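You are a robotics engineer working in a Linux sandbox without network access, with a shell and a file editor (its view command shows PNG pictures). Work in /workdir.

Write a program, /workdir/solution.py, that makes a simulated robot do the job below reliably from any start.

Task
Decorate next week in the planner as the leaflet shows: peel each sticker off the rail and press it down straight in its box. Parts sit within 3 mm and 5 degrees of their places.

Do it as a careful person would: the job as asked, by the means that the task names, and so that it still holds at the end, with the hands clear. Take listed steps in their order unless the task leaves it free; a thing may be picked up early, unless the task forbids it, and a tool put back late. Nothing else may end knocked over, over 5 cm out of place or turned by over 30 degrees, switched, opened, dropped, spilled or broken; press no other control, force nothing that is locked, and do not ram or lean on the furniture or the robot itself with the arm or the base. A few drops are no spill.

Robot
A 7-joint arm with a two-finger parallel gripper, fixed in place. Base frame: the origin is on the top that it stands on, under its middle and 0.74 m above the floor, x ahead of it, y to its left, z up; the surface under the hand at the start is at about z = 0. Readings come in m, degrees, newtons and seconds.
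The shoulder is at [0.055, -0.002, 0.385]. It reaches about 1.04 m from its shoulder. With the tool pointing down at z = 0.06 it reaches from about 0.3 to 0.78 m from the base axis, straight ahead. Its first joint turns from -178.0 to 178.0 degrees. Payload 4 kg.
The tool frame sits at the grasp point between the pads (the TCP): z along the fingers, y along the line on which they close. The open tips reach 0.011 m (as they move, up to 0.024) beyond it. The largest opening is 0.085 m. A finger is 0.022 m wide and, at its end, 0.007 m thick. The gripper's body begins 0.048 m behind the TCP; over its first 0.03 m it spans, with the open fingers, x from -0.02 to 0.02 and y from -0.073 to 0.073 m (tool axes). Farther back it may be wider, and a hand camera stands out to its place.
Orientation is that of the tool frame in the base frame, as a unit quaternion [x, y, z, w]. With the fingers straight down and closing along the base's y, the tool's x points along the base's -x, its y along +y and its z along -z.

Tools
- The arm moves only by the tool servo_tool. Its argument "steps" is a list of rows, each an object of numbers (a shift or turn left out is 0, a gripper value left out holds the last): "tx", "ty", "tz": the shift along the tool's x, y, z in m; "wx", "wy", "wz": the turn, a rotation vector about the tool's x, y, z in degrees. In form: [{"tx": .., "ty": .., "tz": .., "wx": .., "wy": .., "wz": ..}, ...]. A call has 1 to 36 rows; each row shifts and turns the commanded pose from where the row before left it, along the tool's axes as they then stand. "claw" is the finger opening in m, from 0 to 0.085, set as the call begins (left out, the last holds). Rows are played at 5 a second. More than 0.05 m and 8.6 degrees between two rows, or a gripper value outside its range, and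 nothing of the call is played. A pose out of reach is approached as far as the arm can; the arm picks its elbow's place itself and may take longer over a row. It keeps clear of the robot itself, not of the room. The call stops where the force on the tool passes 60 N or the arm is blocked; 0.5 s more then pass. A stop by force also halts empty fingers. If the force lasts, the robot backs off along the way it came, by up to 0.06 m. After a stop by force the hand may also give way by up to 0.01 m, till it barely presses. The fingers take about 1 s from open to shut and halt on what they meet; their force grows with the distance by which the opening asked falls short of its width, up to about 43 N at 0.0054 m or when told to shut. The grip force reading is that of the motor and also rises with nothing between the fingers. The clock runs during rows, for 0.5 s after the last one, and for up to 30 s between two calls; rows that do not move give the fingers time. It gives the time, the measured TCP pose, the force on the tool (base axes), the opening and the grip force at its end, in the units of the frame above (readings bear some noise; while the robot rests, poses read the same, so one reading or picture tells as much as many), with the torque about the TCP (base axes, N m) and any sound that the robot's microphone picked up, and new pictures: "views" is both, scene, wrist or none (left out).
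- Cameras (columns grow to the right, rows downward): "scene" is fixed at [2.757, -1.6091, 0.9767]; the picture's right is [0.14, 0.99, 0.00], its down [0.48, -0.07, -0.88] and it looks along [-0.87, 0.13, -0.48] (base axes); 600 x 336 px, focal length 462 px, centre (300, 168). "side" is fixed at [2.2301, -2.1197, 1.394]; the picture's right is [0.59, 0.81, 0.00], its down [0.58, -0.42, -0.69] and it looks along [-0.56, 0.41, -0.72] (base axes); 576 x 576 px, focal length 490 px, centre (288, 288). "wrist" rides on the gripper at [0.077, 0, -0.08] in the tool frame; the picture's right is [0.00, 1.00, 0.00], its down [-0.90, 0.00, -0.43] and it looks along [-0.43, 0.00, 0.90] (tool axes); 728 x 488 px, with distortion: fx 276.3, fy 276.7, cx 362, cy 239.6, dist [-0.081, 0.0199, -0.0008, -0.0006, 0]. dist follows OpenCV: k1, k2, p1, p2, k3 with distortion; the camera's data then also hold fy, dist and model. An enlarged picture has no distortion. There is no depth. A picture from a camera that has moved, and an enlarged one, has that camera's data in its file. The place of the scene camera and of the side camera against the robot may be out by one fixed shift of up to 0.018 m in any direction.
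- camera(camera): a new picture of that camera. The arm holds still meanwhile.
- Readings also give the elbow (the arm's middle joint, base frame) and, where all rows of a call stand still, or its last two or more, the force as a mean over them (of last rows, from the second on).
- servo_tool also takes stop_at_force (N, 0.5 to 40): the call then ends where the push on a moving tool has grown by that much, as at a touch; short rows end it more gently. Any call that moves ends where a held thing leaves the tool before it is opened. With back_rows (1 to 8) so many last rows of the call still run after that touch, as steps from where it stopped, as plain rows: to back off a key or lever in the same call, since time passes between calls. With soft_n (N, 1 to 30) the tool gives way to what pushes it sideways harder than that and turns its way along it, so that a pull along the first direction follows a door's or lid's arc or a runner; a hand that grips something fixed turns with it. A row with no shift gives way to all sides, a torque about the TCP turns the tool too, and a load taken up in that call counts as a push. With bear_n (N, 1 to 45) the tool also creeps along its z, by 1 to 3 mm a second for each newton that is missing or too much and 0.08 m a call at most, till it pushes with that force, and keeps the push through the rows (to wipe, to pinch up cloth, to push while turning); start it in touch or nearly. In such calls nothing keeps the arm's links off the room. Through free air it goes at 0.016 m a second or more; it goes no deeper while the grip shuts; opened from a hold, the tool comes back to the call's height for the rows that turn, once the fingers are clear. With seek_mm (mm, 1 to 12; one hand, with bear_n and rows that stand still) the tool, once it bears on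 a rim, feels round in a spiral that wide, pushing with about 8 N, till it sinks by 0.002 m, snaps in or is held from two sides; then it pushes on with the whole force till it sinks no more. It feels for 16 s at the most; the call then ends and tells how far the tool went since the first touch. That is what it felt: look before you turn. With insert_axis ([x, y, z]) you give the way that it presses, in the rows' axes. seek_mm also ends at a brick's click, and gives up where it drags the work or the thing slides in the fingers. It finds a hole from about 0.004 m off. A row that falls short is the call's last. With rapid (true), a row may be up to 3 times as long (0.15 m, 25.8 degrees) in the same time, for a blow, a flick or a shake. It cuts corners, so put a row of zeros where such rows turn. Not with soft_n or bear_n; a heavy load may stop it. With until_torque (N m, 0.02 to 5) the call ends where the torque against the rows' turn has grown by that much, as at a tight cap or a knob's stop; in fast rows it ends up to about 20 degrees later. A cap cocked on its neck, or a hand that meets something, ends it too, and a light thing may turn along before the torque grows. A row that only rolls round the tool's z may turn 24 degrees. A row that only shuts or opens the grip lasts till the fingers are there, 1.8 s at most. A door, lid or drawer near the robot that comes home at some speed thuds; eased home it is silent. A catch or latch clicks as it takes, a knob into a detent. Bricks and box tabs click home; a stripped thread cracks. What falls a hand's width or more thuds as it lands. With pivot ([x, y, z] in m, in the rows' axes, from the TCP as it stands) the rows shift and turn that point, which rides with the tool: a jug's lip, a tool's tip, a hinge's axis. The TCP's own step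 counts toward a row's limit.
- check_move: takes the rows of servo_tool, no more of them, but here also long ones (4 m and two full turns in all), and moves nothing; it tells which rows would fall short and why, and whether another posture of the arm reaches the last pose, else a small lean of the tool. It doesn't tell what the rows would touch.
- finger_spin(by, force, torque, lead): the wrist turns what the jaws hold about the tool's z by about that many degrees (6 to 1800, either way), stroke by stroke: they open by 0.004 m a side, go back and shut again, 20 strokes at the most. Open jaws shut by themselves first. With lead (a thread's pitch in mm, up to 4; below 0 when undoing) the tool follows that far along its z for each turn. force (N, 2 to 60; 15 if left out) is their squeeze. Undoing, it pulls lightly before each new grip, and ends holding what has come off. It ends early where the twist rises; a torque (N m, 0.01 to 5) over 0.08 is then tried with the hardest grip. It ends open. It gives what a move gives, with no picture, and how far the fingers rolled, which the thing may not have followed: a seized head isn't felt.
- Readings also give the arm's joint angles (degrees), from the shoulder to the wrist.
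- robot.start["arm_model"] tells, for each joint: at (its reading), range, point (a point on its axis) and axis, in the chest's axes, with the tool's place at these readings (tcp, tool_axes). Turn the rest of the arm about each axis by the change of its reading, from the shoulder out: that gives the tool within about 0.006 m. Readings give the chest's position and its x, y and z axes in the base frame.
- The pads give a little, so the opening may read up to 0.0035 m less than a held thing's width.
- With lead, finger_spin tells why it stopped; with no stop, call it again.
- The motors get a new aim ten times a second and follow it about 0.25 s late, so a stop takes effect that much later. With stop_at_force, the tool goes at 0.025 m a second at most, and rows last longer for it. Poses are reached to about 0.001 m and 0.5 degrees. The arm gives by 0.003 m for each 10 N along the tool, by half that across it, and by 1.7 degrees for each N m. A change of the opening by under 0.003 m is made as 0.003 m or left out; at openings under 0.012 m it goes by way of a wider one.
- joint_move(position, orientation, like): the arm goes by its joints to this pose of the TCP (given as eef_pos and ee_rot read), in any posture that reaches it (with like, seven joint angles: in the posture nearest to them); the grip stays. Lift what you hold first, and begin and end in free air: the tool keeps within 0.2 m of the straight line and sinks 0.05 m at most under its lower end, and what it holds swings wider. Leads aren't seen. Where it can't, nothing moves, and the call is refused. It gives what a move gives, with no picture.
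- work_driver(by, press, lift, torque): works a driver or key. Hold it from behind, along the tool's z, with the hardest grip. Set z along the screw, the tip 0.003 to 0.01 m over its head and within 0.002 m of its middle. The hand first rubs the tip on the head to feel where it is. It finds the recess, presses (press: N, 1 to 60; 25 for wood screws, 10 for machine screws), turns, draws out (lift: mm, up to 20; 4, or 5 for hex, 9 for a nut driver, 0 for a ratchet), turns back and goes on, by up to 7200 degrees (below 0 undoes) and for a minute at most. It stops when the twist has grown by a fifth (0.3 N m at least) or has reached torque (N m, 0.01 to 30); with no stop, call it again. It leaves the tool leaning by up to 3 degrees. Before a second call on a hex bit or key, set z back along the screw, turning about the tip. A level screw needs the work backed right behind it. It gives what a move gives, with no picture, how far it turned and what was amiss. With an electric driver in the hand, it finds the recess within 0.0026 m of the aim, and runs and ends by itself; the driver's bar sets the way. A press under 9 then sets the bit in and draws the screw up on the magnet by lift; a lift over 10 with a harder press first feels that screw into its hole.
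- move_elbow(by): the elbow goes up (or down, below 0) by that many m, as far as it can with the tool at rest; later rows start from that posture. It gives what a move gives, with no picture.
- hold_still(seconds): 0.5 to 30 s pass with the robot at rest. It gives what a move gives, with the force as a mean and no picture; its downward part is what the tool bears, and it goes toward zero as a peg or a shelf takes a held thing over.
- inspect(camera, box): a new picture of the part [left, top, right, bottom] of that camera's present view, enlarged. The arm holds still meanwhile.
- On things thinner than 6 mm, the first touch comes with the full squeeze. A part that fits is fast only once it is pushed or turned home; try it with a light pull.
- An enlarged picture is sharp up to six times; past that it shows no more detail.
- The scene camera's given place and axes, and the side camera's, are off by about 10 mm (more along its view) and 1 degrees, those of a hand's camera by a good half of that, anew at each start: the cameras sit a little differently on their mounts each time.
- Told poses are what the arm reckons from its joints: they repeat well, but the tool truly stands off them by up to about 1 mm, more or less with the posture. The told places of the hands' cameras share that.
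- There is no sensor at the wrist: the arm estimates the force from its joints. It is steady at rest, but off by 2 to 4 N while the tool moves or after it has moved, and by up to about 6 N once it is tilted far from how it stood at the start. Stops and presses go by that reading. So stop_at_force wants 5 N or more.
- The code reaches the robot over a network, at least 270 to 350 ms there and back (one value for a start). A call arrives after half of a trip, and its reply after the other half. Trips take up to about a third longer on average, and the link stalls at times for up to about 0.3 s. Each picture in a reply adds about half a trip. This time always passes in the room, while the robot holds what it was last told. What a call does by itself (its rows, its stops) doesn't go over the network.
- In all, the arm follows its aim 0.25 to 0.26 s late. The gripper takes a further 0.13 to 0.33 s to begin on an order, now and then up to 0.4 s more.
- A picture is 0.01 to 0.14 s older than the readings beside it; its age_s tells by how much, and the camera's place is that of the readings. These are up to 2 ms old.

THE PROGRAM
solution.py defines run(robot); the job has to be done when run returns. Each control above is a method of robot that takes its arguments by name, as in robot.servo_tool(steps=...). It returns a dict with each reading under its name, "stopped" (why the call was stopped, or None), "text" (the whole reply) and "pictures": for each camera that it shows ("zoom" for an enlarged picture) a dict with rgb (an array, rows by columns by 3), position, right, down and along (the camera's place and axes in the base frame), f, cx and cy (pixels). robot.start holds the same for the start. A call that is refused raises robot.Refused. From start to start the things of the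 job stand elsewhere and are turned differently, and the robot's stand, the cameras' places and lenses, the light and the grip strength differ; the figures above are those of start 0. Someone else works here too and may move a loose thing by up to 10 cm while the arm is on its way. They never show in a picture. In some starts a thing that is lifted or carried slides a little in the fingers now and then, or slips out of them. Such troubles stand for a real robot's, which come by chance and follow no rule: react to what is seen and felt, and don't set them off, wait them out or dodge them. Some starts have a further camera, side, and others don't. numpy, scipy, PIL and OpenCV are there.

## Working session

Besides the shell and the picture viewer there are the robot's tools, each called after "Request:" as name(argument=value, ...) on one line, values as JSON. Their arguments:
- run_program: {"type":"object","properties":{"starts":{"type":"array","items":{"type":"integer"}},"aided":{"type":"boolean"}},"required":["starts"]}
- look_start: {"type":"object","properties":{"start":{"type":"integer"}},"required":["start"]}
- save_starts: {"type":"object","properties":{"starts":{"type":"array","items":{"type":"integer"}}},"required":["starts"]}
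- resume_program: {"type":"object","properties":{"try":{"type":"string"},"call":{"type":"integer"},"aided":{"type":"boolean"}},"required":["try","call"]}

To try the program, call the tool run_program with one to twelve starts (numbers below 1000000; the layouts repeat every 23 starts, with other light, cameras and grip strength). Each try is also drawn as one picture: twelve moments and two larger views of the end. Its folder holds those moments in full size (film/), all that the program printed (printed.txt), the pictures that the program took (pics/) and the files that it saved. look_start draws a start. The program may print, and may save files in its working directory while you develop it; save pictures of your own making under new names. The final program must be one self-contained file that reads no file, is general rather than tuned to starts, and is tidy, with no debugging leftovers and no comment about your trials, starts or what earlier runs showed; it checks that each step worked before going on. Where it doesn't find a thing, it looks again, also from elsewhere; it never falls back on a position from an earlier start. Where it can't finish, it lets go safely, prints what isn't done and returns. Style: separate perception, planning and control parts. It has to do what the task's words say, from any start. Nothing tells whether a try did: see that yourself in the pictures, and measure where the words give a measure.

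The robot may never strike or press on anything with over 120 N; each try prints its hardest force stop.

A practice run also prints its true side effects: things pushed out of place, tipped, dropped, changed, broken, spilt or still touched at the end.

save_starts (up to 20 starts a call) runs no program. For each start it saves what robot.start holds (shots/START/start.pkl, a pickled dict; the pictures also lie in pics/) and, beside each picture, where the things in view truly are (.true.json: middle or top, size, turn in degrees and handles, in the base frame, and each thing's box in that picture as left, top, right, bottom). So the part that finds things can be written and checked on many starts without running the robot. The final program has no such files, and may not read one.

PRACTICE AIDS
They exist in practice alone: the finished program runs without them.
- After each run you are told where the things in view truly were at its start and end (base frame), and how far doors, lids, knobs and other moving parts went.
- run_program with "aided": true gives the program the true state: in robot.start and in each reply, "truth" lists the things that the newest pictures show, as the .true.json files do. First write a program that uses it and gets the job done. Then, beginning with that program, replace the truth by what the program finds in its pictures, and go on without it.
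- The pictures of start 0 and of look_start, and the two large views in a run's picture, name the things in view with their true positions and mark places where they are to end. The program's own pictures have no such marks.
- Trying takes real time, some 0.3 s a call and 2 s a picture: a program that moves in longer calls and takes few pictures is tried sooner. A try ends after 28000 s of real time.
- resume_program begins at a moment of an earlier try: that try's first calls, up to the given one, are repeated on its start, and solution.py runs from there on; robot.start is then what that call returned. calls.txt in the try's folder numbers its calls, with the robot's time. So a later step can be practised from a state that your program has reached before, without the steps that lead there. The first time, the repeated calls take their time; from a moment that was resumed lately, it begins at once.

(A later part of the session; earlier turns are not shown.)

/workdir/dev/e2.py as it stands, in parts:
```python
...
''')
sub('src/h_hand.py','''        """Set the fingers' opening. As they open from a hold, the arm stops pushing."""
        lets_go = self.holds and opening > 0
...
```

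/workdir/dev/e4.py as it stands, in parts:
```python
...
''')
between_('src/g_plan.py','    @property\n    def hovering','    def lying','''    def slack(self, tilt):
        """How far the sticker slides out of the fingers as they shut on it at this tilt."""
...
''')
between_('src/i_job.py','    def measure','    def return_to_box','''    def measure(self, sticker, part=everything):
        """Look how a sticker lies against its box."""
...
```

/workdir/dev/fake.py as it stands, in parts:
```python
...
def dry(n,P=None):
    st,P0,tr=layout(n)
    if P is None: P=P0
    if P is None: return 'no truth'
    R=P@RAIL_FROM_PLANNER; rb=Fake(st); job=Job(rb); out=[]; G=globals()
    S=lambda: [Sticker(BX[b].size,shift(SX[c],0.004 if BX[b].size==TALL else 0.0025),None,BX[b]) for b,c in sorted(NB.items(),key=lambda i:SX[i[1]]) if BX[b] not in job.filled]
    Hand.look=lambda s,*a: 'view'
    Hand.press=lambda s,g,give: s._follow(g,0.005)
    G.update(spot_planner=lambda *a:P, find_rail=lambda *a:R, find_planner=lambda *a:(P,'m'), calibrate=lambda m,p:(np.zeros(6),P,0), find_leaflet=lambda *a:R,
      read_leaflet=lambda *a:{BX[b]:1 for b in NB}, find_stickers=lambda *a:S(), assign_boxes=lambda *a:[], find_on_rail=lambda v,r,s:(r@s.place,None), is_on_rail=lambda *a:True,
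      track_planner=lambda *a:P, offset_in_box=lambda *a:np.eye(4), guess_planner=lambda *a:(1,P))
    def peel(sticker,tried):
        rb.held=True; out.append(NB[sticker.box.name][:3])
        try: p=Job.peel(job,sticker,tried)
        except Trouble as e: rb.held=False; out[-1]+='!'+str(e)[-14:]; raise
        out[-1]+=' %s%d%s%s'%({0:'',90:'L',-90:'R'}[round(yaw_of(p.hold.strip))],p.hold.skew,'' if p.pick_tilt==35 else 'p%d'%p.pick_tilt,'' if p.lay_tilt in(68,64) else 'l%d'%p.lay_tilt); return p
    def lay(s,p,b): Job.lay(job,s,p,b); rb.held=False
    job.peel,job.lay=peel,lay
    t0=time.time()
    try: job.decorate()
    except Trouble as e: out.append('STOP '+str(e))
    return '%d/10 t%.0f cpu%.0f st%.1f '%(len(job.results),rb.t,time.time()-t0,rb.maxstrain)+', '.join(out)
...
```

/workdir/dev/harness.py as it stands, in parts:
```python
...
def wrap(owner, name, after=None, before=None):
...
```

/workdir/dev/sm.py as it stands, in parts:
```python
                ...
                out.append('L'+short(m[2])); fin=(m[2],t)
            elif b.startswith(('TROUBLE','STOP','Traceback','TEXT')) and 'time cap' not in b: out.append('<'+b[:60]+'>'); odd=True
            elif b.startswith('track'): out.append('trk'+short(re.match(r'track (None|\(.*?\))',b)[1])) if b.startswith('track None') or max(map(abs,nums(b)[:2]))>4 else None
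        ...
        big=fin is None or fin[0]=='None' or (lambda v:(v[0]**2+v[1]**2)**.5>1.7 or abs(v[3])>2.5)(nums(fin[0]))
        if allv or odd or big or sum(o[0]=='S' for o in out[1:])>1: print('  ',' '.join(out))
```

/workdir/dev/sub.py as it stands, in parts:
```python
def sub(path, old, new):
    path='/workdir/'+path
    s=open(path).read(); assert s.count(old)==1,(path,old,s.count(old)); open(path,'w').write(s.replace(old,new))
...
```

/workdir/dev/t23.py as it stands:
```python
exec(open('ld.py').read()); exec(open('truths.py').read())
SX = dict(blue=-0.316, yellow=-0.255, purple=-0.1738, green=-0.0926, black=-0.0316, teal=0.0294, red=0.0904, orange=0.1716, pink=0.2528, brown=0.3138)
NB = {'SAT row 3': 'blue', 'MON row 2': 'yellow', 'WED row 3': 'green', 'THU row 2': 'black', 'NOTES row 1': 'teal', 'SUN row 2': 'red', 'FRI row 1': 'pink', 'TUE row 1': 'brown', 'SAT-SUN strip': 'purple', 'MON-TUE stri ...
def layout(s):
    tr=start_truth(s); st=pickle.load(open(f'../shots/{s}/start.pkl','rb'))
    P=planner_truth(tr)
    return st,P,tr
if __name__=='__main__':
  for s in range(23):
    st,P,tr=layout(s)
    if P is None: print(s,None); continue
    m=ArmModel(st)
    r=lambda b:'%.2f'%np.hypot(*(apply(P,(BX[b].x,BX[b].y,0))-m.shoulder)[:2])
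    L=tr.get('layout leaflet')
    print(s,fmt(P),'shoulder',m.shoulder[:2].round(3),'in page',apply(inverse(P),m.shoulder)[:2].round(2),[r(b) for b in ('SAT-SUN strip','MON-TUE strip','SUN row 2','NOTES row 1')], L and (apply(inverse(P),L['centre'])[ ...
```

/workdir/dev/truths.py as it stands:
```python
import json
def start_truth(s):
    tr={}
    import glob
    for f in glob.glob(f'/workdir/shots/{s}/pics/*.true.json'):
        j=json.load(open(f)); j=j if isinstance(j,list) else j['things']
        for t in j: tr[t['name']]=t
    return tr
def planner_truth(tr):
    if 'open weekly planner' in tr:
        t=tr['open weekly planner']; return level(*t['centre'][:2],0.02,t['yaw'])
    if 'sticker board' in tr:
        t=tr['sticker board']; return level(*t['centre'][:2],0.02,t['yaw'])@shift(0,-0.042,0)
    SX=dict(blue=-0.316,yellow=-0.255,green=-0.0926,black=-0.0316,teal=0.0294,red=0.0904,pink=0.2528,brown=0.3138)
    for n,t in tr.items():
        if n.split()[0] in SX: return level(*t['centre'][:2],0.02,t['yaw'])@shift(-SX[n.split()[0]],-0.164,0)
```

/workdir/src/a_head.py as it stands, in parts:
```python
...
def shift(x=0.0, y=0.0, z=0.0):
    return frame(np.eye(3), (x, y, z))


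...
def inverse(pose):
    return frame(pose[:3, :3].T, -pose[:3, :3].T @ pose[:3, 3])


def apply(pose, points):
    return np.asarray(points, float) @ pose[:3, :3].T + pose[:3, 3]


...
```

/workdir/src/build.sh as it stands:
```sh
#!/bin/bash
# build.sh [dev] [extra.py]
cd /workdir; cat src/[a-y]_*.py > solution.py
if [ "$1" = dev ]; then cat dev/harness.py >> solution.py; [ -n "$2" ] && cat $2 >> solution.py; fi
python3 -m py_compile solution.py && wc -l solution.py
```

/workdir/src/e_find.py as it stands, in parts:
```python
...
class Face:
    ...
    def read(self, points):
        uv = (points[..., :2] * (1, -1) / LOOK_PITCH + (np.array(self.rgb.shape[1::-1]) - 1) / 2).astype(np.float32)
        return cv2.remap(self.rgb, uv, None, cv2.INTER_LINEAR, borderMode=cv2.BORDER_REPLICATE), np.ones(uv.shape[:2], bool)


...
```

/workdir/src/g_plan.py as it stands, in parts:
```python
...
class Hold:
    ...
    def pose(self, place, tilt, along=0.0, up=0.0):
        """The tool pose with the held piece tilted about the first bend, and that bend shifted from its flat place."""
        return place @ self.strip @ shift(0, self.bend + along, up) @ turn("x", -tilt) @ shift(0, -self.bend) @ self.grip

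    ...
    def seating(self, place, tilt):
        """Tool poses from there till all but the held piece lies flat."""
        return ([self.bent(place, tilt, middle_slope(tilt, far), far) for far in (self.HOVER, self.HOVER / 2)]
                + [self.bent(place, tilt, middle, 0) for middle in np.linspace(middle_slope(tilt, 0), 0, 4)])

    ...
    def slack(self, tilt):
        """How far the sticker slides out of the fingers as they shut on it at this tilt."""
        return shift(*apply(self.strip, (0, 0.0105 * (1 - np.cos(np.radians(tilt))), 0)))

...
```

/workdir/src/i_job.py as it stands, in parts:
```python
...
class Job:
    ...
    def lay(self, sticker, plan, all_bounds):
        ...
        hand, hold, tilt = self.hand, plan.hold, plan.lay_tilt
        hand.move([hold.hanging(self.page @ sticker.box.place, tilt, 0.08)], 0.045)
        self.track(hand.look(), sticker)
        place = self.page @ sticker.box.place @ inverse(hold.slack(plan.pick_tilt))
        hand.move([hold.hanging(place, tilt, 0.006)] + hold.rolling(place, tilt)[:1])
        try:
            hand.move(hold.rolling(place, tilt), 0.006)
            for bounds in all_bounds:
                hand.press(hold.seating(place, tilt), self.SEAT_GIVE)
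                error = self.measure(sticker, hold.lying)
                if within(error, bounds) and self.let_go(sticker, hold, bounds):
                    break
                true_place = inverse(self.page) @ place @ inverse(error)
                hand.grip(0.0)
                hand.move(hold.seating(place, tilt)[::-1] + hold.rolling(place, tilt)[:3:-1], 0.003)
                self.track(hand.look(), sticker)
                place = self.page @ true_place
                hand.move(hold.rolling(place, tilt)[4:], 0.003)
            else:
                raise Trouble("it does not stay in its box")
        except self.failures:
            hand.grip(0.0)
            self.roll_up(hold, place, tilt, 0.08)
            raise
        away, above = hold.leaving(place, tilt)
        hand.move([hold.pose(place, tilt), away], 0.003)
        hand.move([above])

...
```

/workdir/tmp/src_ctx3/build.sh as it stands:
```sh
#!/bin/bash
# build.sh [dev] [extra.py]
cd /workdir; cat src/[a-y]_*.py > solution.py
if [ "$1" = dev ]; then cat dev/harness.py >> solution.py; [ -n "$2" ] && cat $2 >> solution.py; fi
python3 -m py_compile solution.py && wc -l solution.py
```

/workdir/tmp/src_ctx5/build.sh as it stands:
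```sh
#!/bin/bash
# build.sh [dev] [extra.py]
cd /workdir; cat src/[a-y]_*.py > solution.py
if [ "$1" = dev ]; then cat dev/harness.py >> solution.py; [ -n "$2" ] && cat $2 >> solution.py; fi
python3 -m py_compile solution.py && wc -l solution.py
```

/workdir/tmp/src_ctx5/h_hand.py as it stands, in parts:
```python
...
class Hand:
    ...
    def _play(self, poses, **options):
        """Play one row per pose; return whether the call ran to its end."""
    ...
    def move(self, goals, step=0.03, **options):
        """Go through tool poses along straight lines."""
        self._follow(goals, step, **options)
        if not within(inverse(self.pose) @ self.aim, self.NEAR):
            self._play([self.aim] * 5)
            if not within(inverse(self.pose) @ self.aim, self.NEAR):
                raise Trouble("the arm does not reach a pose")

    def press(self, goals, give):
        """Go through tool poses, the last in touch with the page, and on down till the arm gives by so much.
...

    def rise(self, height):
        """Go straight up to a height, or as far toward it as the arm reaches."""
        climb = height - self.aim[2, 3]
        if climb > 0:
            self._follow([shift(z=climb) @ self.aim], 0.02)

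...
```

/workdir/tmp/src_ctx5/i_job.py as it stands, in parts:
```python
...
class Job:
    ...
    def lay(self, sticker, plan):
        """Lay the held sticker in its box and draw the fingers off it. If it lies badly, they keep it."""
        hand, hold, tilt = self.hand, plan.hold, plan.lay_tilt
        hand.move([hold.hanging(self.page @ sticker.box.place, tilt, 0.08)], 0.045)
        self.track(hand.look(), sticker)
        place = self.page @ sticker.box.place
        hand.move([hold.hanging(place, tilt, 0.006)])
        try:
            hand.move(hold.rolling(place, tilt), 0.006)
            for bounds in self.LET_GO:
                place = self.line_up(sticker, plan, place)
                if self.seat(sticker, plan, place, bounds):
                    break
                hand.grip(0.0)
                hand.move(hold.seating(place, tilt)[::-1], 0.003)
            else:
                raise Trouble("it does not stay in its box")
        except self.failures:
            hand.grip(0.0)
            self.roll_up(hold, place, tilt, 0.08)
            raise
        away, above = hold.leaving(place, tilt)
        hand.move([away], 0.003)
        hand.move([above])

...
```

View /workdir/pics/a.png

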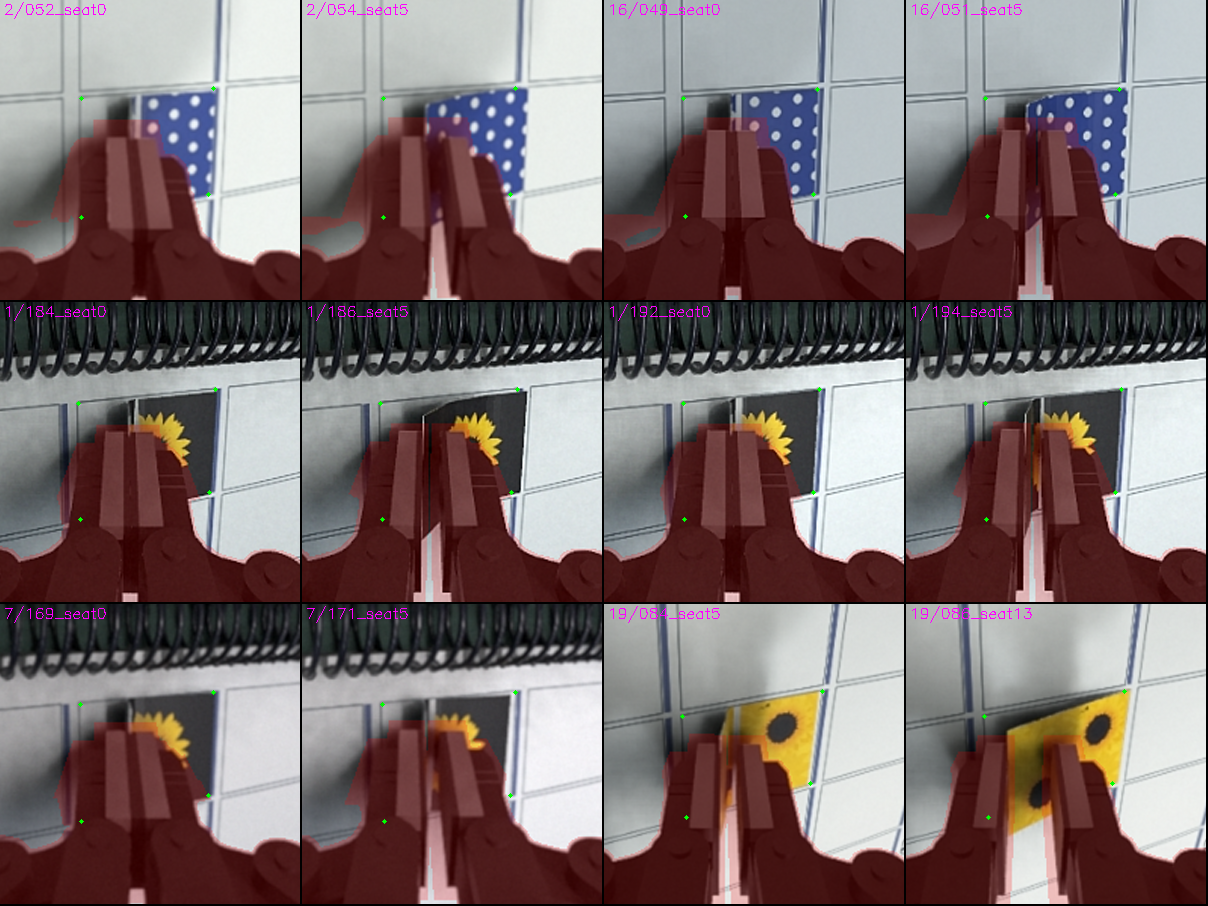

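```bash
cd /workdir; for s in 0 1 2 19; do echo "-- $s"; awk '$9>25 {print $1,substr($2,1,5),$3,$5,$9}' runs/029_start$s/mycalls.txt | tr '\n' ';'; grep -c REFUSED runs/029_start$s/log.txt; done; grep -h REFUSED runs/029_start0/log.txt | cut -c1-80 | head
```

```text
-- 0
236 servo 9 506.3 53.0;237 servo 2 507.6 43.2;238 servo 3 509.5 55.1;239 joint 0 511.3 72.8;240 joint 0 515.0 131.6;241 joint 0 516.6 64.4;243 servo 4 519.7 85.0;244 servo 6 521.8 32.0;282 servo 9 599.9 63.5;283 servo 2 601.1 55.3;284 servo 3 603.1 88.5;285 joint 0 605.5 110.0;286 joint 0 608.4 112.9;287 joint 0 611.2 128.4;288 joint 0 613.5 109.1;290 servo 4 616.5 120.2;291 servo 6 618.6 51.6;0
-- 1
240 servo 9 488.6 38.5;241 servo 2 489.8 43.9;242 servo 3 491.8 65.2;243 joint 0 495.3 108.7;245 servo 4 498.4 86.4;246 servo 6 500.4 31.9;316 servo 9 645.7 69.0;317 servo 2 647.0 55.1;318 servo 3 648.8 72.2;319 joint 0 651.8 103.7;321 servo 4 654.7 114.9;322 servo 6 656.8 59.7;0
-- 2
108 servo 9 238.2 28.2;109 servo 2 239.5 25.1;110 servo 3 241.5 35.7;111 joint 0 248.9 113.7;113 servo 3 251.6 35.4;114 servo 6 253.6 25.1;150 servo 9 327.5 27.7;152 servo 3 330.8 33.4;153 joint 0 335.1 94.4;155 servo 4 338.0 56.2;156 servo 6 340.1 26.2;224 servo 9 484.2 41.1;225 servo 2 485.5 34.3;226 servo 3 487.4 60.3;227 joint 0 493.5 210.0;229 servo 3 496.3 79.5;230 servo 6 498.4 40.5;265 servo 9 571.1 52.1;266 servo 2 572.6 51.7;267 servo 3 574.5 70.8;268 joint 0 577.7 138.0;270 servo 4 580.7 109.1;271 servo 6 582.7 46.6;0
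-- 19
140 servo 9 301.3 30.9;142 servo 3 304.4 37.7;143 joint 0 308.1 70.0;144 joint 0 311.6 65.3;145 joint 0 315.1 58.3;147 servo 4 317.9 51.0;148 servo 6 319.9 27.7;216 servo 9 463.1 47.4;217 servo 2 464.4 35.6;218 servo 3 466.2 58.9;219 joint 0 469.4 106.4;221 servo 4 472.3 78.7;222 servo 6 474.3 31.8;254 servo 9 536.7 55.3;255 servo 2 538.0 59.9;256 servo 3 539.9 61.2;257 joint 0 541.6 67.1;258 joint 0 544.4 104.1;259 joint 0 547.2 97.7;260 joint 0 548.7 51.7;262 servo 4 551.8 118.9;263 servo 6 553.8 57.1;301 servo 9 629.6 57.3;302 servo 2 630.8 55.7;303 servo 3 632.7 76.5;304 joint 0 635.0 110.0;305 joint 0 639.0 174.2;306 joint 0 642.4 150.5;307 joint 0 643.8 71.8;309 servo 4 646.8 116.2;310 servo 6 648.9 61.5;0
```

```bash
cd /workdir/dev; cat > e6.py <<'E'
from sub import *
sub('src/g_plan.py','0.0105 * (1 - np.cos(np.radians(tilt)))','0.0085 * np.sin(np.radians(tilt)) ** 4')
sub('src/h_hand.py','''    def rise(self''','''    def ease(self):
        """Take the push off the page, but stay in touch with it."""
        self._play([shift(z=self.pose[2, 3] - self.aim[2, 3] - 0.0005) @ self.aim] * 2)

    def rise(self''')
sub('src/i_job.py','''                hand.press(hold.seating(place, tilt), self.SEAT_GIVE)
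''','''                hand.press(hold.seating(place, tilt), self.SEAT_GIVE)
                hand.ease()
''')
sub('src/i_job.py','hand.move([hold.pose(place, tilt), away], 0.003)','hand.move([away], 0.003)')
E
python3 e6.py; cat > ../tmp/x.py <<'E'
CAP = 2400
def _skip(r, j):
    base = apply(inverse(j.page), (0, 0, 0))
    skip = 'black teal green pink brown' if base[0] > 0.3 else 'black teal blue yellow red' if base[1] > 0.1 else 'black teal green red'
    for s in j.on_rail:
        if s.box and _NAMES[s.box.name] in skip: s.box = None
wrap(Job, 'study_rail', _skip)
E
cat > t49.py <<'E'
exec(open('fake.py').read().split("if __name__")[0])
_NAMES=NB
_sr=Job.study_rail
def sr(j):
    r=_sr(j); base = apply(inverse(j.page), (0, 0, 0))
    skip = 'black teal green pink brown' if base[0] > 0.3 else 'black teal blue yellow red' if base[1] > 0.1 else 'black teal green red'
    for s in j.on_rail:
        if s.box and _NAMES[s.box.name] in skip: s.box = None
    return r
Job.study_rail=sr
_print=print; print=lambda *a:None
for n in sys.argv[1:]: _print(n,dry(int(n)),flush=True)
E
echo 0 4 19 6 1 22 2 16 | xargs -P 2 -n 4 python3 t49.py; cd ..; src/build.sh dev tmp/x.py
```

```text
1675 solution.pyTraceback (most recent call last):
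Traceback (most recent call last):
  File "/workdir/dev/t49.py", line 1, in <module>
    exec(open('fake.py').read().split("if __name__")[0])
    ~~~~^^^^^^^^^^^^^^^^^^^^^^^^^^^^^^^^^^^^^^^^^^^^^^^^
  File "<string>", line 2
    exec(open('ld.py').read()); exec(open('truths.py').read()); exec(open('t23.py').read().split("
                                                                                                 ^
SyntaxError: unterminated string literal (detected at line 2)
  File "/workdir/dev/t49.py", line 1, in <module>
    exec(open('fake.py').read().split("if __name__")[0])
    ~~~~^^^^^^^^^^^^^^^^^^^^^^^^^^^^^^^^^^^^^^^^^^^^^^^^
  File "<string>", line 2
    exec(open('ld.py').read()); exec(open('truths.py').read()); exec(open('t23.py').read().split("
                                                                                                 ^
SyntaxError: unterminated string literal (detected at line 2)
```

```bash
cd /workdir/dev; sed -i '1s/.*/exec(open("fake.py").read().rsplit("if __name__",1)[0])/' t49.py; sed -i 's/Hand.press=lambda/Hand.ease=lambda s:0; Hand.press=lambda/' fake.py; echo 0 4 19 6 1 22 2 16 | xargs -P 2 -n 4 python3 t49.py
```

```text
0 3/10 t236 cpu12 st0.0 gre 15, pin 45, bro 55, pur!ay to carry it, ora!ay to carry it, pur!ay to carry it, ora!ay to carry it, pur!ay to carry it, ora!ay to carry it, pur!ay to carry it, ora!ay to carry it
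1 3/10 t238 cpu13 st0.0 blu -60, yel -50, red -8, pur!ay to carry it, ora!ay to carry it, pur!ay to carry it, ora!ay to carry it, pur!ay to carry it, ora!ay to carry it, pur!ay to carry it, ora!ay to carry it
4 3/10 t242 cpu11 st0.1 gre 15, pin 50, bro 60p45, pur!ay to carry it, ora!ay to carry it, pur!ay to carry it, ora!ay to carry it, pur!ay to carry it, ora!ay to carry it, pur!ay to carry it, ora!ay to carry it
22 3/10 t232 cpu13 st0.0 blu -55, yel -45, red 0, pur!ay to carry it, ora!ay to carry it, pur!ay to carry it, ora!ay to carry it, pur!ay to carry it, ora!ay to carry it, pur!ay to carry it, ora!ay to carry it
2 5/10 t340 cpu6 st1.0 blu -18p55, yel -25, pin 15, bro 18, pur!ay to carry it, ora R-44l72, pur!ay to carry it, pur!ay to carry it, pur!ay to carry it
19 3/10 t245 cpu11 st0.0 gre 21, pin 55, bro 60p45, pur!ay to carry it, ora!ay to carry it, pur!ay to carry it, ora!ay to carry it, pur!ay to carry it, ora!ay to carry it, pur!ay to carry it, ora!ay to carry it
16 5/10 t337 cpu6 st0.7 blu -21p26, yel -25, pin 8, bro 15, pur!ay to carry it, ora R-44, pur!ay to carry it, pur!ay to carry it, pur!ay to carry it
6 3/10 t222 cpu14 st0.1 gre 0, pin 30, bro 38, pur!ay to carry it, ora!ay to carry it, pur!ay to carry it, ora!ay to carry it, pur!ay to carry it, ora!ay to carry it, pur!ay to carry it, ora!ay to carry it
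```

```bash
cd /workdir; echo "CAP = 5400" > tmp/x.py; src/build.sh dev tmp/x.py
```

```text
1669 solution.py
```

Request:
run_program(starts=[4,3,18,6,39,42,22,11], aided=true)

```text
start 4: the program ran to its end; ended at 1294 s after 620 calls; force stops 0; side effects: week purple is still touched; picture: runs/030_start4/film.png
truly, at the start (base frame, m): blue dotted sticker middle [0.348, 0.011, 0.079], turned 45.0 degrees; yellow sunflower sticker middle [0.391, 0.054, 0.079], turned 45.0 degrees; purple garland sticker middle [0.449, 0.111, 0.079], turned 45.0 degrees; green gingham sticker middle [0.506, 0.169, 0.079], turned 45.0 degrees; black night-flower sticker middle [0.549, 0.212, 0.079], turned 45.0 degrees; teal checklist sticker middle [0.592, 0.256, 0.079], turned 45.0 degrees; red pinstripe sticker middle [0.635, 0.299, 0.079], turned 45.0 degrees; orange striped sticker middle [0.694, 0.355, 0.079], turned 45.0 degrees; pink paw-print sticker middle [0.75, 0.414, 0.079], turned 45.0 degrees; brown leopard sticker middle [0.793, 0.457, 0.079], turned 45.0 degrees; layout leaflet middle [0.392, 0.42, 0.133], turned 31.0 degrees
truly, at the end (base frame, m): blue dotted sticker middle [0.808, 0.173, 0.02], turned 47.0 degrees; yellow sunflower sticker middle [0.599, 0.031, 0.02], turned 47.0 degrees; purple garland sticker middle [0.851, 0.154, 0.196], turned 47.0 degrees; green gingham sticker middle [0.694, 0.052, 0.02], turned 47.0 degrees; black night-flower sticker middle [0.694, 0.171, 0.021], turned 49.0 degrees; teal checklist sticker middle [0.531, 0.039, 0.02], turned 46.0 degrees; red pinstripe sticker middle [0.797, 0.24, 0.02], turned 47.0 degrees; orange striped sticker middle [0.694, 0.355, 0.079], turned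 45.0 degrees; pink paw-print sticker middle [0.702, 0.218, 0.02], turned 45.0 degrees; brown leopard sticker middle [0.587, 0.097, 0.02], turned 47.0 degrees; open weekly planner middle [0.691, 0.114, 0.024], turned 46.0 degrees; sticker board middle [0.658, 0.149, 0.04], turned 45.0 degrees
THU row 2: it is not seen in its box
THU row 2: it is not seen in its box
THU row 2: it is not seen in its box
THU row 2: it is not seen in its box
NOTES row 1: it does not stay in its box
FRI row 1: it is not seen in its box
SAT-SUN strip: it does not stay in its box
SAT-SUN strip: the planner is not where it was
SAT-SUN strip: the planner is not where it was
SAT-SUN strip: the planner is not where it was
Stopped: the sticker for SAT-SUN strip stays in the fingers
Not done: THU row 2, MON-TUE strip, SAT-SUN strip

start 3: the program ran to its end; ended at 830 s after 410 calls; force stops 0; side effects: none; picture: runs/030_start3/film.png
truly, at the start (base frame, m): blue dotted sticker middle [0.846, 0.238, 0.079], turned -180.0 degrees; yellow sunflower sticker middle [0.785, 0.238, 0.079], turned -180.0 degrees; purple garland sticker middle [0.704, 0.239, 0.079], turned -180.0 degrees; green gingham sticker middle [0.623, 0.238, 0.079], turned -180.0 degrees; black night-flower sticker middle [0.562, 0.238, 0.079], turned -180.0 degrees; teal checklist sticker middle [0.501, 0.238, 0.079], turned -180.0 degrees; red pinstripe sticker middle [0.44, 0.238, 0.079], turned -180.0 degrees; orange striped sticker middle [0.358, 0.239, 0.079], turned -180.0 degrees; pink paw-print sticker middle [0.277, 0.238, 0.079], turned -180.0 degrees; brown leopard sticker middle [0.216, 0.238, 0.079], turned -180.0 degrees; open weekly planner middle [0.53, 0.402, 0.024], turned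 -180.0 degrees; sticker board middle [0.53, 0.36, 0.04], turned -180.0 degrees; layout leaflet middle [0.479, 0.057, 0.133], turned 175.0 degrees
truly, at the end (base frame, m): blue dotted sticker middle [0.408, 0.445, 0.02], turned 179.0 degrees; yellow sunflower sticker middle [0.655, 0.394, 0.02], turned 178.0 degrees; purple garland sticker middle [0.387, 0.494, 0.02], turned -180.0 degrees; green gingham sticker middle [0.573, 0.446, 0.02], turned 180.0 degrees; black night-flower sticker middle [0.488, 0.393, 0.02], turned 180.0 degrees; teal checklist sticker middle [0.695, 0.339, 0.02], turned 180.0 degrees; red pinstripe sticker middle [0.366, 0.395, 0.02], turned -179.0 degrees; orange striped sticker middle [0.359, 0.24, 0.079], turned 180.0 degrees; pink paw-print sticker middle [0.447, 0.34, 0.02], turned 179.0 degrees; brown leopard sticker middle [0.615, 0.339, 0.02], turned 180.0 degrees; open weekly planner middle [0.531, 0.404, 0.024], turned 180.0 degrees; sticker board middle [0.53, 0.36, 0.04], turned 180.0 degrees; layout leaflet middle [0.479, 0.057, 0.133], turned 175.0 degrees
Stopped: time cap
Not done: SAT row 3, MON-TUE strip

start 18: the program ran to its end; ended at 916 s after 434 calls; force stops 0; side effects: none; picture: runs/030_start18/film.png
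truly, at the start (base frame, m): blue dotted sticker middle [-0.006, 0.294, 0.079], turned 45.0 degrees; yellow sunflower sticker middle [0.038, 0.337, 0.079], turned 45.0 degrees; purple garland sticker middle [0.096, 0.394, 0.079], turned 45.0 degrees; green gingham sticker middle [0.152, 0.452, 0.079], turned 45.0 degrees; black night-flower sticker middle [0.196, 0.495, 0.079], turned 45.0 degrees; teal checklist sticker middle [0.239, 0.538, 0.079], turned 45.0 degrees; red pinstripe sticker middle [0.282, 0.582, 0.079], turned 45.0 degrees; orange striped sticker middle [0.34, 0.638, 0.079], turned 45.0 degrees; pink paw-print sticker middle [0.397, 0.696, 0.079], turned 45.0 degrees; brown leopard sticker middle [0.44, 0.74, 0.079], turned 45.0 degrees; layout leaflet middle [0.105, 0.652, 0.133], turned 48.0 degrees; sticker board middle [0.304, 0.431, 0.04], turned 45.0 degrees
truly, at the end (base frame, m): blue dotted sticker middle [0.454, 0.458, 0.02], turned 45.0 degrees; yellow sunflower sticker middle [0.243, 0.32, 0.02], turned 45.0 degrees; purple garland sticker middle [0.503, 0.442, 0.02], turned 45.0 degrees; green gingham sticker middle [0.339, 0.339, 0.02], turned 45.0 degrees; black night-flower sticker middle [0.36, 0.439, 0.02], turned 46.0 degrees; teal checklist sticker middle [0.176, 0.326, 0.02], turned 45.0 degrees; red pinstripe sticker middle [0.446, 0.526, 0.02], turned 46.0 degrees; orange striped sticker middle [0.34, 0.639, 0.079], turned 45.0 degrees; pink paw-print sticker middle [0.349, 0.505, 0.02], turned 45.0 degrees; brown leopard sticker middle [0.232, 0.387, 0.02], turned 46.0 degrees; open weekly planner middle [0.337, 0.401, 0.024], turned 46.0 degrees; sticker board middle [0.304, 0.432, 0.04], turned 45.0 degrees
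Stopped: time cap
Not done: MON-TUE strip

start 6: the program ran to its end; ended at 453 s after 219 calls; force stops 0; side effects: week black is still touched; picture: runs/030_start6/film.png
truly, at the start (base frame, m): blue dotted sticker middle [0.104, -0.238, 0.079], turned 0.0 degrees; yellow sunflower sticker middle [0.165, -0.238, 0.079], turned 0.0 degrees; purple garland sticker middle [0.246, -0.24, 0.079], turned 0.0 degrees; green gingham sticker middle [0.327, -0.238, 0.079], turned 0.0 degrees; black night-flower sticker middle [0.388, -0.238, 0.079], turned 0.0 degrees; teal checklist sticker middle [0.449, -0.238, 0.079], turned 0.0 degrees; red pinstripe sticker middle [0.51, -0.238, 0.079], turned 0.0 degrees; orange striped sticker middle [0.592, -0.24, 0.079], turned 0.0 degrees; pink paw-print sticker middle [0.673, -0.238, 0.079], turned 0.0 degrees; brown leopard sticker middle [0.734, -0.238, 0.079], turned 0.0 degrees; sticker board middle [0.42, -0.36, 0.04], turned 0.0 degrees; open weekly planner middle [0.42, -0.402, 0.024], turned 0.0 degrees; layout leaflet middle [0.462, 0.019, 0.133], turned 12.0 degrees
truly, at the end (base frame, m): blue dotted sticker middle [0.543, -0.449, 0.02], turned 0.0 degrees; yellow sunflower sticker middle [0.296, -0.394, 0.02], turned -1.0 degrees; purple garland sticker middle [0.246, -0.24, 0.079], turned 0.0 degrees; green gingham sticker middle [0.376, -0.403, 0.02], turned -12.0 degrees; black night-flower sticker middle [0.464, -0.399, 0.212], turned 0.0 degrees; teal checklist sticker middle [0.449, -0.238, 0.079], turned 0.0 degrees; red pinstripe sticker middle [0.51, -0.239, 0.079], turned 0.0 degrees; orange striped sticker middle [0.592, -0.24, 0.079], turned 0.0 degrees; pink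 paw-print sticker middle [0.673, -0.239, 0.079], turned 0.0 degrees; brown leopard sticker middle [0.734, -0.239, 0.079], turned 0.0 degrees; open weekly planner middle [0.42, -0.405, 0.024], turned 0.0 degrees; sticker board middle [0.42, -0.36, 0.04], turned 0.0 degrees; layout leaflet middle [0.462, 0.019, 0.133], turned 12.0 degrees
WED row 3: the planner is not where it was
WED row 3: it is not seen in its box
WED row 3: it is not seen in its box
WED row 3: it is not seen in its box
THU row 2: the planner is not where it was
THU row 2: the planner is not where it was
THU row 2: the planner is not where it was
THU row 2: the planner is not where it was
Stopped: the sticker for THU row 2 stays in the fingers
Not done: NOTES row 1, TUE row 1, WED row 3, THU row 2, FRI row 1, SUN row 2, MON-TUE strip, SAT-SUN strip

start 39: the program ran to its end; ended at 814 s after 389 calls; force stops 0; side effects: none; picture: runs/030_start39/film.png
truly, at the start (base frame, m): blue dotted sticker middle [0.204, 0.212, 0.079], turned 0.0 degrees; yellow sunflower sticker middle [0.265, 0.212, 0.079], turned 0.0 degrees; purple garland sticker middle [0.346, 0.21, 0.079], turned 0.0 degrees; green gingham sticker middle [0.428, 0.212, 0.079], turned 0.0 degrees; black night-flower sticker middle [0.489, 0.212, 0.079], turned 0.0 degrees; teal checklist sticker middle [0.55, 0.212, 0.079], turned 0.0 degrees; red pinstripe sticker middle [0.611, 0.212, 0.079], turned 0.0 degrees; orange striped sticker middle [0.692, 0.21, 0.079], turned 0.0 degrees; pink paw-print sticker middle [0.773, 0.212, 0.079], turned 0.0 degrees; brown leopard sticker middle [0.834, 0.212, 0.079], turned 0.0 degrees; layout leaflet middle [0.4, 0.465, 0.133], turned -12.0 degrees; sticker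 board middle [0.52, 0.09, 0.04], turned 0.0 degrees; open weekly planner middle [0.52, 0.048, 0.024], turned 0.0 degrees
truly, at the end (base frame, m): blue dotted sticker middle [0.644, 0.002, 0.02], turned 1.0 degrees; yellow sunflower sticker middle [0.397, 0.057, 0.02], turned -1.0 degrees; purple garland sticker middle [0.347, 0.21, 0.079], turned 0.0 degrees; green gingham sticker middle [0.478, 0.004, 0.02], turned 0.0 degrees; black night-flower sticker middle [0.564, 0.057, 0.02], turned -1.0 degrees; teal checklist sticker middle [0.357, 0.109, 0.02], turned 0.0 degrees; red pinstripe sticker middle [0.686, 0.057, 0.02], turned 0.0 degrees; orange striped sticker middle [0.692, 0.21, 0.079], turned 0.0 degrees; pink paw-print sticker middle [0.605, 0.111, 0.02], turned 0.0 degrees; brown leopard sticker middle [0.437, 0.11, 0.02], turned 0.0 degrees; sticker board middle [0.52, 0.09, 0.04], turned 0.0 degrees; open weekly planner middle [0.521, 0.047, 0.024], turned 0.0 degrees; layout leaflet middle [0.4, 0.465, 0.133], turned -12.0 degrees
Stopped: time cap
Not done: MON-TUE strip, SAT-SUN strip

start 42: the program ran to its end; ended at 971 s after 476 calls; force stops 0; side effects: none; picture: runs/030_start42/film.png
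truly, at the start (base frame, m): blue dotted sticker middle [0.288, 0.204, 0.079], turned 90.0 degrees; yellow sunflower sticker middle [0.288, 0.265, 0.079], turned 90.0 degrees; purple garland sticker middle [0.289, 0.346, 0.079], turned 90.0 degrees; green gingham sticker middle [0.288, 0.427, 0.079], turned 90.0 degrees; black night-flower sticker middle [0.288, 0.488, 0.079], turned 90.0 degrees; teal checklist sticker middle [0.288, 0.549, 0.079], turned 90.0 degrees; red pinstripe sticker middle [0.288, 0.61, 0.079], turned 90.0 degrees; orange striped sticker middle [0.289, 0.692, 0.079], turned 90.0 degrees; pink paw-print sticker middle [0.288, 0.773, 0.079], turned 90.0 degrees; brown leopard sticker middle [0.288, 0.834, 0.079], turned 90.0 degrees; open weekly planner middle [0.452, 0.52, 0.024], turned 90.0 degrees; sticker board middle [0.41, 0.52, 0.04], turned 90.0 degrees
truly, at the end (base frame, m): blue dotted sticker middle [0.498, 0.642, 0.02], turned 89.0 degrees; yellow sunflower sticker middle [0.442, 0.395, 0.02], turned 89.0 degrees; purple garland sticker middle [0.546, 0.661, 0.02], turned 91.0 degrees; green gingham sticker middle [0.498, 0.477, 0.02], turned 90.0 degrees; black night-flower sticker middle [0.446, 0.562, 0.02], turned 89.0 degrees; teal checklist sticker middle [0.389, 0.356, 0.02], turned 90.0 degrees; red pinstripe sticker middle [0.446, 0.685, 0.02], turned 89.0 degrees; orange striped sticker middle [0.543, 0.416, 0.02], turned 90.0 degrees; pink paw-print sticker middle [0.392, 0.603, 0.02], turned 90.0 degrees; brown leopard sticker middle [0.39, 0.436, 0.02], turned 91.0 degrees; open weekly planner middle [0.455, 0.519, 0.024], turned 89.0 degrees; sticker board middle [0.41, 0.52, 0.04], turned 90.0 degrees
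Stopped: time cap
Done: all 10 stickers are in their boxes.

start 22: the program ran to its end; ended at 910 s after 443 calls; force stops 0; side effects: none; picture: runs/030_start22/film.png
truly, at the start (base frame, m): blue dotted sticker middle [0.767, -0.43, 0.079], turned 135.0 degrees; yellow sunflower sticker middle [0.724, -0.386, 0.079], turned 135.0 degrees; purple garland sticker middle [0.667, -0.328, 0.079], turned 135.0 degrees; green gingham sticker middle [0.609, -0.272, 0.079], turned 135.0 degrees; black night-flower sticker middle [0.566, -0.228, 0.079], turned 135.0 degrees; teal checklist sticker middle [0.522, -0.185, 0.079], turned 135.0 degrees; red pinstripe sticker middle [0.479, -0.142, 0.079], turned 135.0 degrees; orange striped sticker middle [0.423, -0.084, 0.079], turned 135.0 degrees; pink paw-print sticker middle [0.364, -0.027, 0.079], turned 135.0 degrees; brown leopard sticker middle [0.321, 0.016, 0.079], turned 135.0 degrees; layout leaflet middle [0.449, -0.482, 0.133], turned 148.0 degrees; sticker board middle [0.629, -0.12, 0.04], turned 135.0 degrees; open weekly planner middle [0.659, -0.09, 0.024], turned 135.0 degrees
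truly, at the end (base frame, m): blue dotted sticker middle [0.601, 0.032, 0.02], turned 135.0 degrees; yellow sunflower sticker middle [0.74, -0.183, 0.02], turned 135.0 degrees; purple garland sticker middle [0.617, 0.078, 0.02], turned 135.0 degrees; green gingham sticker middle [0.719, -0.088, 0.02], turned 136.0 degrees; black night-flower sticker middle [0.622, -0.065, 0.02], turned 136.0 degrees; teal checklist sticker middle [0.732, -0.248, 0.02], turned 135.0 degrees; red pinstripe sticker middle [0.533, 0.02, 0.02], turned 136.0 degrees; orange striped sticker middle [0.794, -0.096, 0.02], turned 135.0 degrees; pink paw-print sticker middle [0.554, -0.074, 0.02], turned 135.0 degrees; brown leopard sticker middle [0.673, -0.19, 0.02], turned 136.0 degrees; open weekly planner middle [0.658, -0.087, 0.024], turned 135.0 degrees; sticker board middle [0.63, -0.12, 0.04], turned 135.0 degrees
Stopped: time cap
Done: all 10 stickers are in their boxes.

start 11: the program ran to its end; ended at 957 s after 464 calls; force stops 0; side effects: none; picture: runs/030_start11/film.png
truly, at the start (base frame, m): purple garland sticker middle [0.296, -0.24, 0.079], turned 0.0 degrees; green gingham sticker middle [0.377, -0.238, 0.079], turned 0.0 degrees; black night-flower sticker middle [0.438, -0.238, 0.079], turned 0.0 degrees; teal checklist sticker middle [0.499, -0.238, 0.079], turned 0.0 degrees; red pinstripe sticker middle [0.56, -0.238, 0.079], turned 0.0 degrees; orange striped sticker middle [0.642, -0.24, 0.079], turned 0.0 degrees; pink paw-print sticker middle [0.723, -0.238, 0.079], turned 0.0 degrees; brown leopard sticker middle [0.784, -0.238, 0.079], turned 0.0 degrees; layout leaflet middle [0.452, 0.014, 0.133], turned -17.0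 degrees; sticker board middle [0.47, -0.36, 0.04], turned 0.0 degrees; open weekly planner middle [0.47, -0.402, 0.024], turned 0.0 degrees
truly, at the end (base frame, m): blue dotted sticker middle [0.594, -0.457, 0.02], turned -2.0 degrees; yellow sunflower sticker middle [0.346, -0.396, 0.02], turned -2.0 degrees; purple garland sticker middle [0.613, -0.503, 0.02], turned -2.0 degrees; green gingham sticker middle [0.426, -0.452, 0.02], turned -2.0 degrees; black night-flower sticker middle [0.513, -0.401, 0.02], turned -2.0 degrees; teal checklist sticker middle [0.309, -0.341, 0.02], turned -2.0 degrees; red pinstripe sticker middle [0.637, -0.405, 0.02], turned -1.0 degrees; orange striped sticker middle [0.642, -0.24, 0.079], turned 0.0 degrees; pink paw-print sticker middle [0.556, -0.348, 0.02], turned -1.0 degrees; brown leopard sticker middle [0.388, -0.344, 0.02], turned -1.0 degrees; open weekly planner middle [0.471, -0.41, 0.024], turned -2.0 degrees; sticker board middle [0.47, -0.361, 0.04], turned 0.0 degrees
SUN row 2: it does not stay in its box
SUN row 2: it does not stay in its box
Stopped: time cap
Not done: MON-TUE strip
```

```bash
cd /workdir; sed -i "s/b\[:60\]+'>'/b.replace('servo_tool stopped in ','').replace('TROUBLE ','')[:28]+'>'/" dev/sm.py; sed -i "s/if allv or odd or big or/if allv or odd or big or out[0] in ('purple','orange') or/" dev/sm.py; python3 dev/sm.py 030 | cut -c1-700
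```

```text
## 030_start3 survey calls [24 [] [410 830s] end real 5524
   blue 0/-60-35/68 S-0.5,1,0a207 o-0.5,0.8,0a101 o0,0,0a0?-1.00 L-0.7,3,-0.4 L-0.7,3,-0.8 TRUE-1,2.7,-1
   yellow 0/-50-35/68 S-1,0.5,0.8a281 o0.5,2.8,0a177 S-0.3,-0.7,-0.4 o0,-1,-0.8a258 o0.2,-0.2,0a56 L0,-0.5,-1.6 L0,-0.5,-1.6 TRUE0,-0.3,-2
   red 0/-8-35/68 S-1.2,1.3,-0.8 S0,-0.7,1.2 o-0.3,-0.5,0.4 o0,-0.5,1.2 L-0.2,-0.7,0.8 L-0.2,-0.7,0.8 TRUE0.5,-0.3,1
   pink 0/0-35/68 S0.2,0,0.4 o0.3,3,-0.4 S0.5,-0.5,-0.4 o0.7,0,0.4?0.76 o0.7,0,0.4?0.75 L0.5,-0.3,-0.4 L0.5,-0.2,-0.4 TRUE1.5,-0.3,-1
   purple 90/8+35/64 S-1.5,-1,0.4 S2,0,-0.8 S-0.5,0,0.4 o-1,0,0.4 o-1.2,-0.2,-0.4 L-1,0.2,0.4 L-1,0.2,0.4 TRUE-0.2,-0.1,0
## 030_start4 survey calls [26 [] [620 1294s] end real 5258
   blue 0/45+35/68 S-0.8,-0.5,0 o-2,-1.8,0.4 S-1.3,-1.7,0.4 S-0.5,0.5,0 o-0.5,0.5,0 o-0.5,0.5,0a178 L-0.2,0.2,0.4 L-0.2,0.2,0.4 TRUE0.5,-0.1,0
   yellow 0/0+35/68 S0.4,-1.8,0 trk-0.6,-4.6,0.7 S-0.8,-1.5,-0.4 o-1.3,-2,-1.6 S0.5,-0.3,0.4 o0.5,-0.3,0.4 o0.5,-0.2,0.4 L0.7,-0.5,0.4 L0.7,-0.5,0.4 TRUE1.1,0.3,0
   green 0/15+35/68 S-2,-1.5,0.4 S1,1.8,0.4 S-0.3,-0.7,-0.4 o0.5,-0.5,0.8 o0.5,-0.5,0.8 L0.8,-0.7,0.8 L0.8,-0.7,0.8 TRUE0.5,-0.1,1
   black 0/18+35/68 S-1.6,-1.7,0 S1,0.3,0.4 oNone?0.45 <it is not seen in its box> LNone <it is not seen in its box> LNone <it is not seen in its box> LNone <it is not seen in its box> TRUE0.8,27.8,2 z20. 22.
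   teal 0/18+35/68 S0,-1.7,-0.4 S-0.2,0.5,1.2 o-0.8,3.5,0.8 S-0.5,0,-0.4 o-1,2.5,0.4 <it does not stay in its box> 0/18+35/68 S-2,-3.5,0.4 S0.2,0.7,-0.4 o0.3,1.2,-0.4 o0,1.5,-0.8 L0.3,0.7,-0.4 L0.3,0.7,-0.4 TRUE1.3,2.2,-1
   pink 0/50+35/68 S1.7,-1.3,1.2?0.67 S0,0.5,-1.6?0.69 o0,0.5,-1.6?0.68 oNonea147?0.58 <it is not seen in its box> 0/50+35/68 S2.7,-2.5,1.2?0.71 S-0.7,0,-1.2?0.70 o-0.7,0,-1.2?0.69 o-0.5,0,0a156?0.60 L-1,-0.3,-0.8 L-1,-0.3,-0.8 TRUE-0.6,-0.7,-2
   brown 0/60+45/68 S1.3,-2.2,-0.4 S-0.7,-0.2,-0.4 o-0.8,-0.2,0a173 o-0.8,-0.2,0a54?0.79 L-0.7,-0.5,0.4 L-0.7,-0.5,0.4 TRUE0.1,0.2,0
   purple -90/-8-35/56 S3.5,-2.2,-1.2 S-3.8,0.9,0.8 S3.2,-0.2,-0.8 <it does not stay in its box> -90/-8-35/50 trkNone <the planner is not where it > -90/-8-35/50 trkNone <the planner is not where it > -90/-8-35/50 trkNone <the planner is not where it > <the sticker for SAT-SUN stri>
## 030_start6 survey calls [32 [] [219 453s] end real 1100
   green 0/0+35/68 S-0.2,0.5,-0.4 trkNone <the planner is not where it > LNone <it is not seen in its box> LNone <it is not seen in its box> LNone <it is not seen in its box> TRUE-1,46.7,-12
   black 0/0-35/68 trkNone <the planner is not where it > 0/0-35/68 trkNone <the planner is not where it > 0/0-35/68 trkNone <the planner is not where it > 0/0-35/68 trkNone <the planner is not where it > <the sticker for THU row 2 st>
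## 030_start11 survey calls [33 [] [464 957s] end real 6683
   red 0/30+35/68 S0.6,1.7,0.4 S0,-1.8,0 S-1,-0.5,0 o-0.4,2.7,0.4 <it does not stay in its box> 0/30+35/68 S-0.2,0,0.4 o-0.1,7.5,1.2a269 S1,1.7,-0.4 S-2,-2.3,0.4 trk0.7,-4.8,-0.7 <it does not stay in its box> 0/30+35/68 S0.5,0,0.4 o0.5,-0.3,0.8a295 o0.2,0,0a145 L0.5,-0.2,0.4 L0.5,-0.2,0.8 TRUE2.3,-0.5,1
   brown 0/45+35/68 S0,1.5,0a118 S-0.7,-1,0.4a230 o-1,-0.5,0a126 o0,0,0a15?-1.00 L-1,-0.5,0.4 L-1,-0.5,0.4 TRUE-1.8,-1.2,1
   purple -90/-14-35/56 S0.7,0.8,0.4 o0.7,0.8,0.4 o0.7,0.8,0.4 L0.8,1,0 L0.8,1,0 TRUE0.9,1.9,0
## 030_start18 survey calls [46 [] [434 916s] end real 6067
   green 0/0+35/68 S-1.2,0.3,-0.4 o-1.2,3,-1.2 S0.5,-0.8,0 o0.5,-0.5,0 o0.5,-0.5,0 L0.7,-0.8,-0.4 L0.7,-0.8,-0.4 TRUE0.6,-1.6,0
   black 0/0+35/68 S-1.3,-1.2,-0.4 S0,0.2,0.4 o0.2,0.2,0.8 o0,0.5,0.4 L0,-0.2,0.8 L0,-0.2,0.8 TRUE-0.6,-0.4,1
   teal 0/-8-35/68 S0.8,1.7,0.4 S-1.3,-1,-0.8 o-1.3,-1.2,-1.2 o-1.2,-1,-1.2 L-1.5,-1.2,-1.2 L-1.5,-1.2,-0.8 TRUE-2.4,-2.1,0
   red 0/0+35/68 S-2,-1,-0.8 S1,0.3,0.8 o1,0.3,0.8 o0.5,0.2,-0.8 L1.2,0,0.4 L1.2,0,0.4 TRUE1,1,1
   brown 0/15+35/68 S-0.7,-1.5,-0.4 S0.5,1,-0.4 o0.2,1,-0.4 o0.3,1,-0.4 L0.5,1,-0.4 L0.5,1,-0.4 TRUE0.8,0,0
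   purple 90/8+35/86 S-1.8,-0.2,0 S0.5,0,-0.4 o0.5,0,-0.4 o0.2,-0.2,-0.8 L0.5,0,-0.4 L1.2,0,-0.4 TRUE0.6,-1,-1
## 030_start22 survey calls [25 [] [443 910s] end real 5424
   green 0/-25-35/68 S-0.2,-0.2,0 o-1.6,6.5,0.4 S-0.5,1.2,0 o-0.5,1.2,0 o-0.5,1.5,0a275 L-0.5,1.2,0.4 L-0.5,1.2,0.4 TRUE-0.8,1.3,0
   red 0/0-35/68 <STOP row 16: the held thing > S1.7,-2,-0.4 S-0.2,0.5,0.8 o-0.2,0.7,0.4 o0,1,1.2 L-0.5,1,0.4 L-0.5,1,0.4 TRUE0.3,0.3,0
   pink 0/0-35/68 <STOP row 4: the held thing l> S0.5,-0.7,-0.4?0.79 o0.7,-0.3,0.4?0.78 o0.7,-0.3,0.4?0.71 L0.5,-0.5,0.4 L0.3,-0.5,0.4 TRUE0.6,-1.4,0
   purple 90/8+35/64 S-1.2,-1,0.4 S0.3,1,-0.4 o0.3,1,-0.4 o0.3,0.7,-0.8 L0.3,1,-0.4 L0.3,1,-0.4 TRUE0,0.8,-1
   orange 90/14+26/56 S-2.7,-1,0.4 S0.5,0.5,-0.4 o0,1,1.2 o-0.2,1,1.6?0.76 L0.5,0.2,-0.4 L0.5,0.5,-0.4 TRUE1.2,0.1,0
## 030_start39 survey calls [29 [] [389 814s] end real 5620
   blue 0/-21-26/68 S1.7,0,0.4 S0,-0.8,-2 o-0.5,3,-1.2 S-1,-0.7,1.2 o-1,-0.7,1.6 o-1,-0.7,1.6a236 L-1.3,-1,1.2 L-1.3,-1,1.2 TRUE-1,-1.3,1
   yellow 0/-30-35/68 S2.3,-1.2,0.4 S-0.2,-0.2,-0.4 o-0.2,0,-0.4a269 o0,0,0a124 L-0.5,-0.2,-0.8 L-0.5,-0.2,-0.8 TRUE0,-0.3,-1
   green 0/0+35/68 S-1.3,-2,-0.4 S-0.5,0.7,0.4 o-0.8,0.7,-0.4 o-0.8,0.7,-0.4 L-0.2,0.2,0.4 L-0.2,0.2,0.4 TRUE0,-0.3,0
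   black 0/0+35/68 S-1.5,-1.8,0.8 S0.5,0,-0.4 o0.5,0.5,-0.4 o0.2,0.7,-0.8 L0.2,0,-0.8 L0.2,0,-0.8 TRUE0,-0.3,-1
   teal 0/-15-35/68 S0.2,-1.2,-0.8 o0,-1.5,-0.8 o0.1,-1.5,-0.4 L0,-2,-0.4 L0,-2,-0.4 TRUE-0.5,-1.3,0
   red 0/0+35/68 S-1.8,-1.8,0 S0,0.2,-0.4 o0,0.2,-0.4 o-0.5,0.2,-2 L0.2,0,-0.4 L0.2,0,-0.4 TRUE0.5,0.7,0
   brown 0/15+35/68 S1.5,0.9,0.4 S-0.5,-1.3,-0.4 o-0.5,-0.8,-0.4 o-0.5,-0.7,-0.8 L-0.5,-1,-0.4 L-0.3,-1,-0.4 TRUE-0.5,-1.3,0
## 030_start42 survey calls [25 [] [476 970s] end real 5818
   blue 0/55+35/68 S-1,1.8,-0.4a223 S0.7,-1,1.6a281 o-0.5,4,0a180 S-1.2,1.3,-1.2a232 o-0.8,1.8,0a145 o0,0,0a28?-1.00 L-1,1.3,-0.4 L-1,1.5,-0.4 TRUE-1,0.7,-1
   black 0/25+35/68 S-0.2,1.7,-0.4 S-0.3,-1,0.8 o0,-1.2,1.6 o-0.7,-1.3,0a268 L-0.8,-1.5,-0.4 L-0.8,-1.5,-0.4 TRUE0,-1.3,0
   pink 0/55+35/68 S0.7,0,-0.4a273 o0.2,2.3,0a181 S-1,0,-0.4a292 o-0.8,0.2,0a207 o0,0,0a27?-1.00 L-1,-0.3,0.4 L-1,-0.3,0.4 TRUE-0.5,-0.3,0
   purple -90/-8-35/50 S1.7,-0.5,-1.2 S2.2,-0.8,-0.4 S-1,0,0.8 o-1.3,-0.5,2.8 o-1.2,-1,4 L-1.7,0.3,1.2 L-2,0.3,1.2 TRUE-2.2,-0.1,1
   orange -90/-8-35/64 S2.2,0.7,-0.8 S0.5,0.3,0.4 o1,0.3,0.4 o1.2,0,0.8 L1,0.5,0.4 L1,0.5,0.4 TRUE2.3,0.1,1
```

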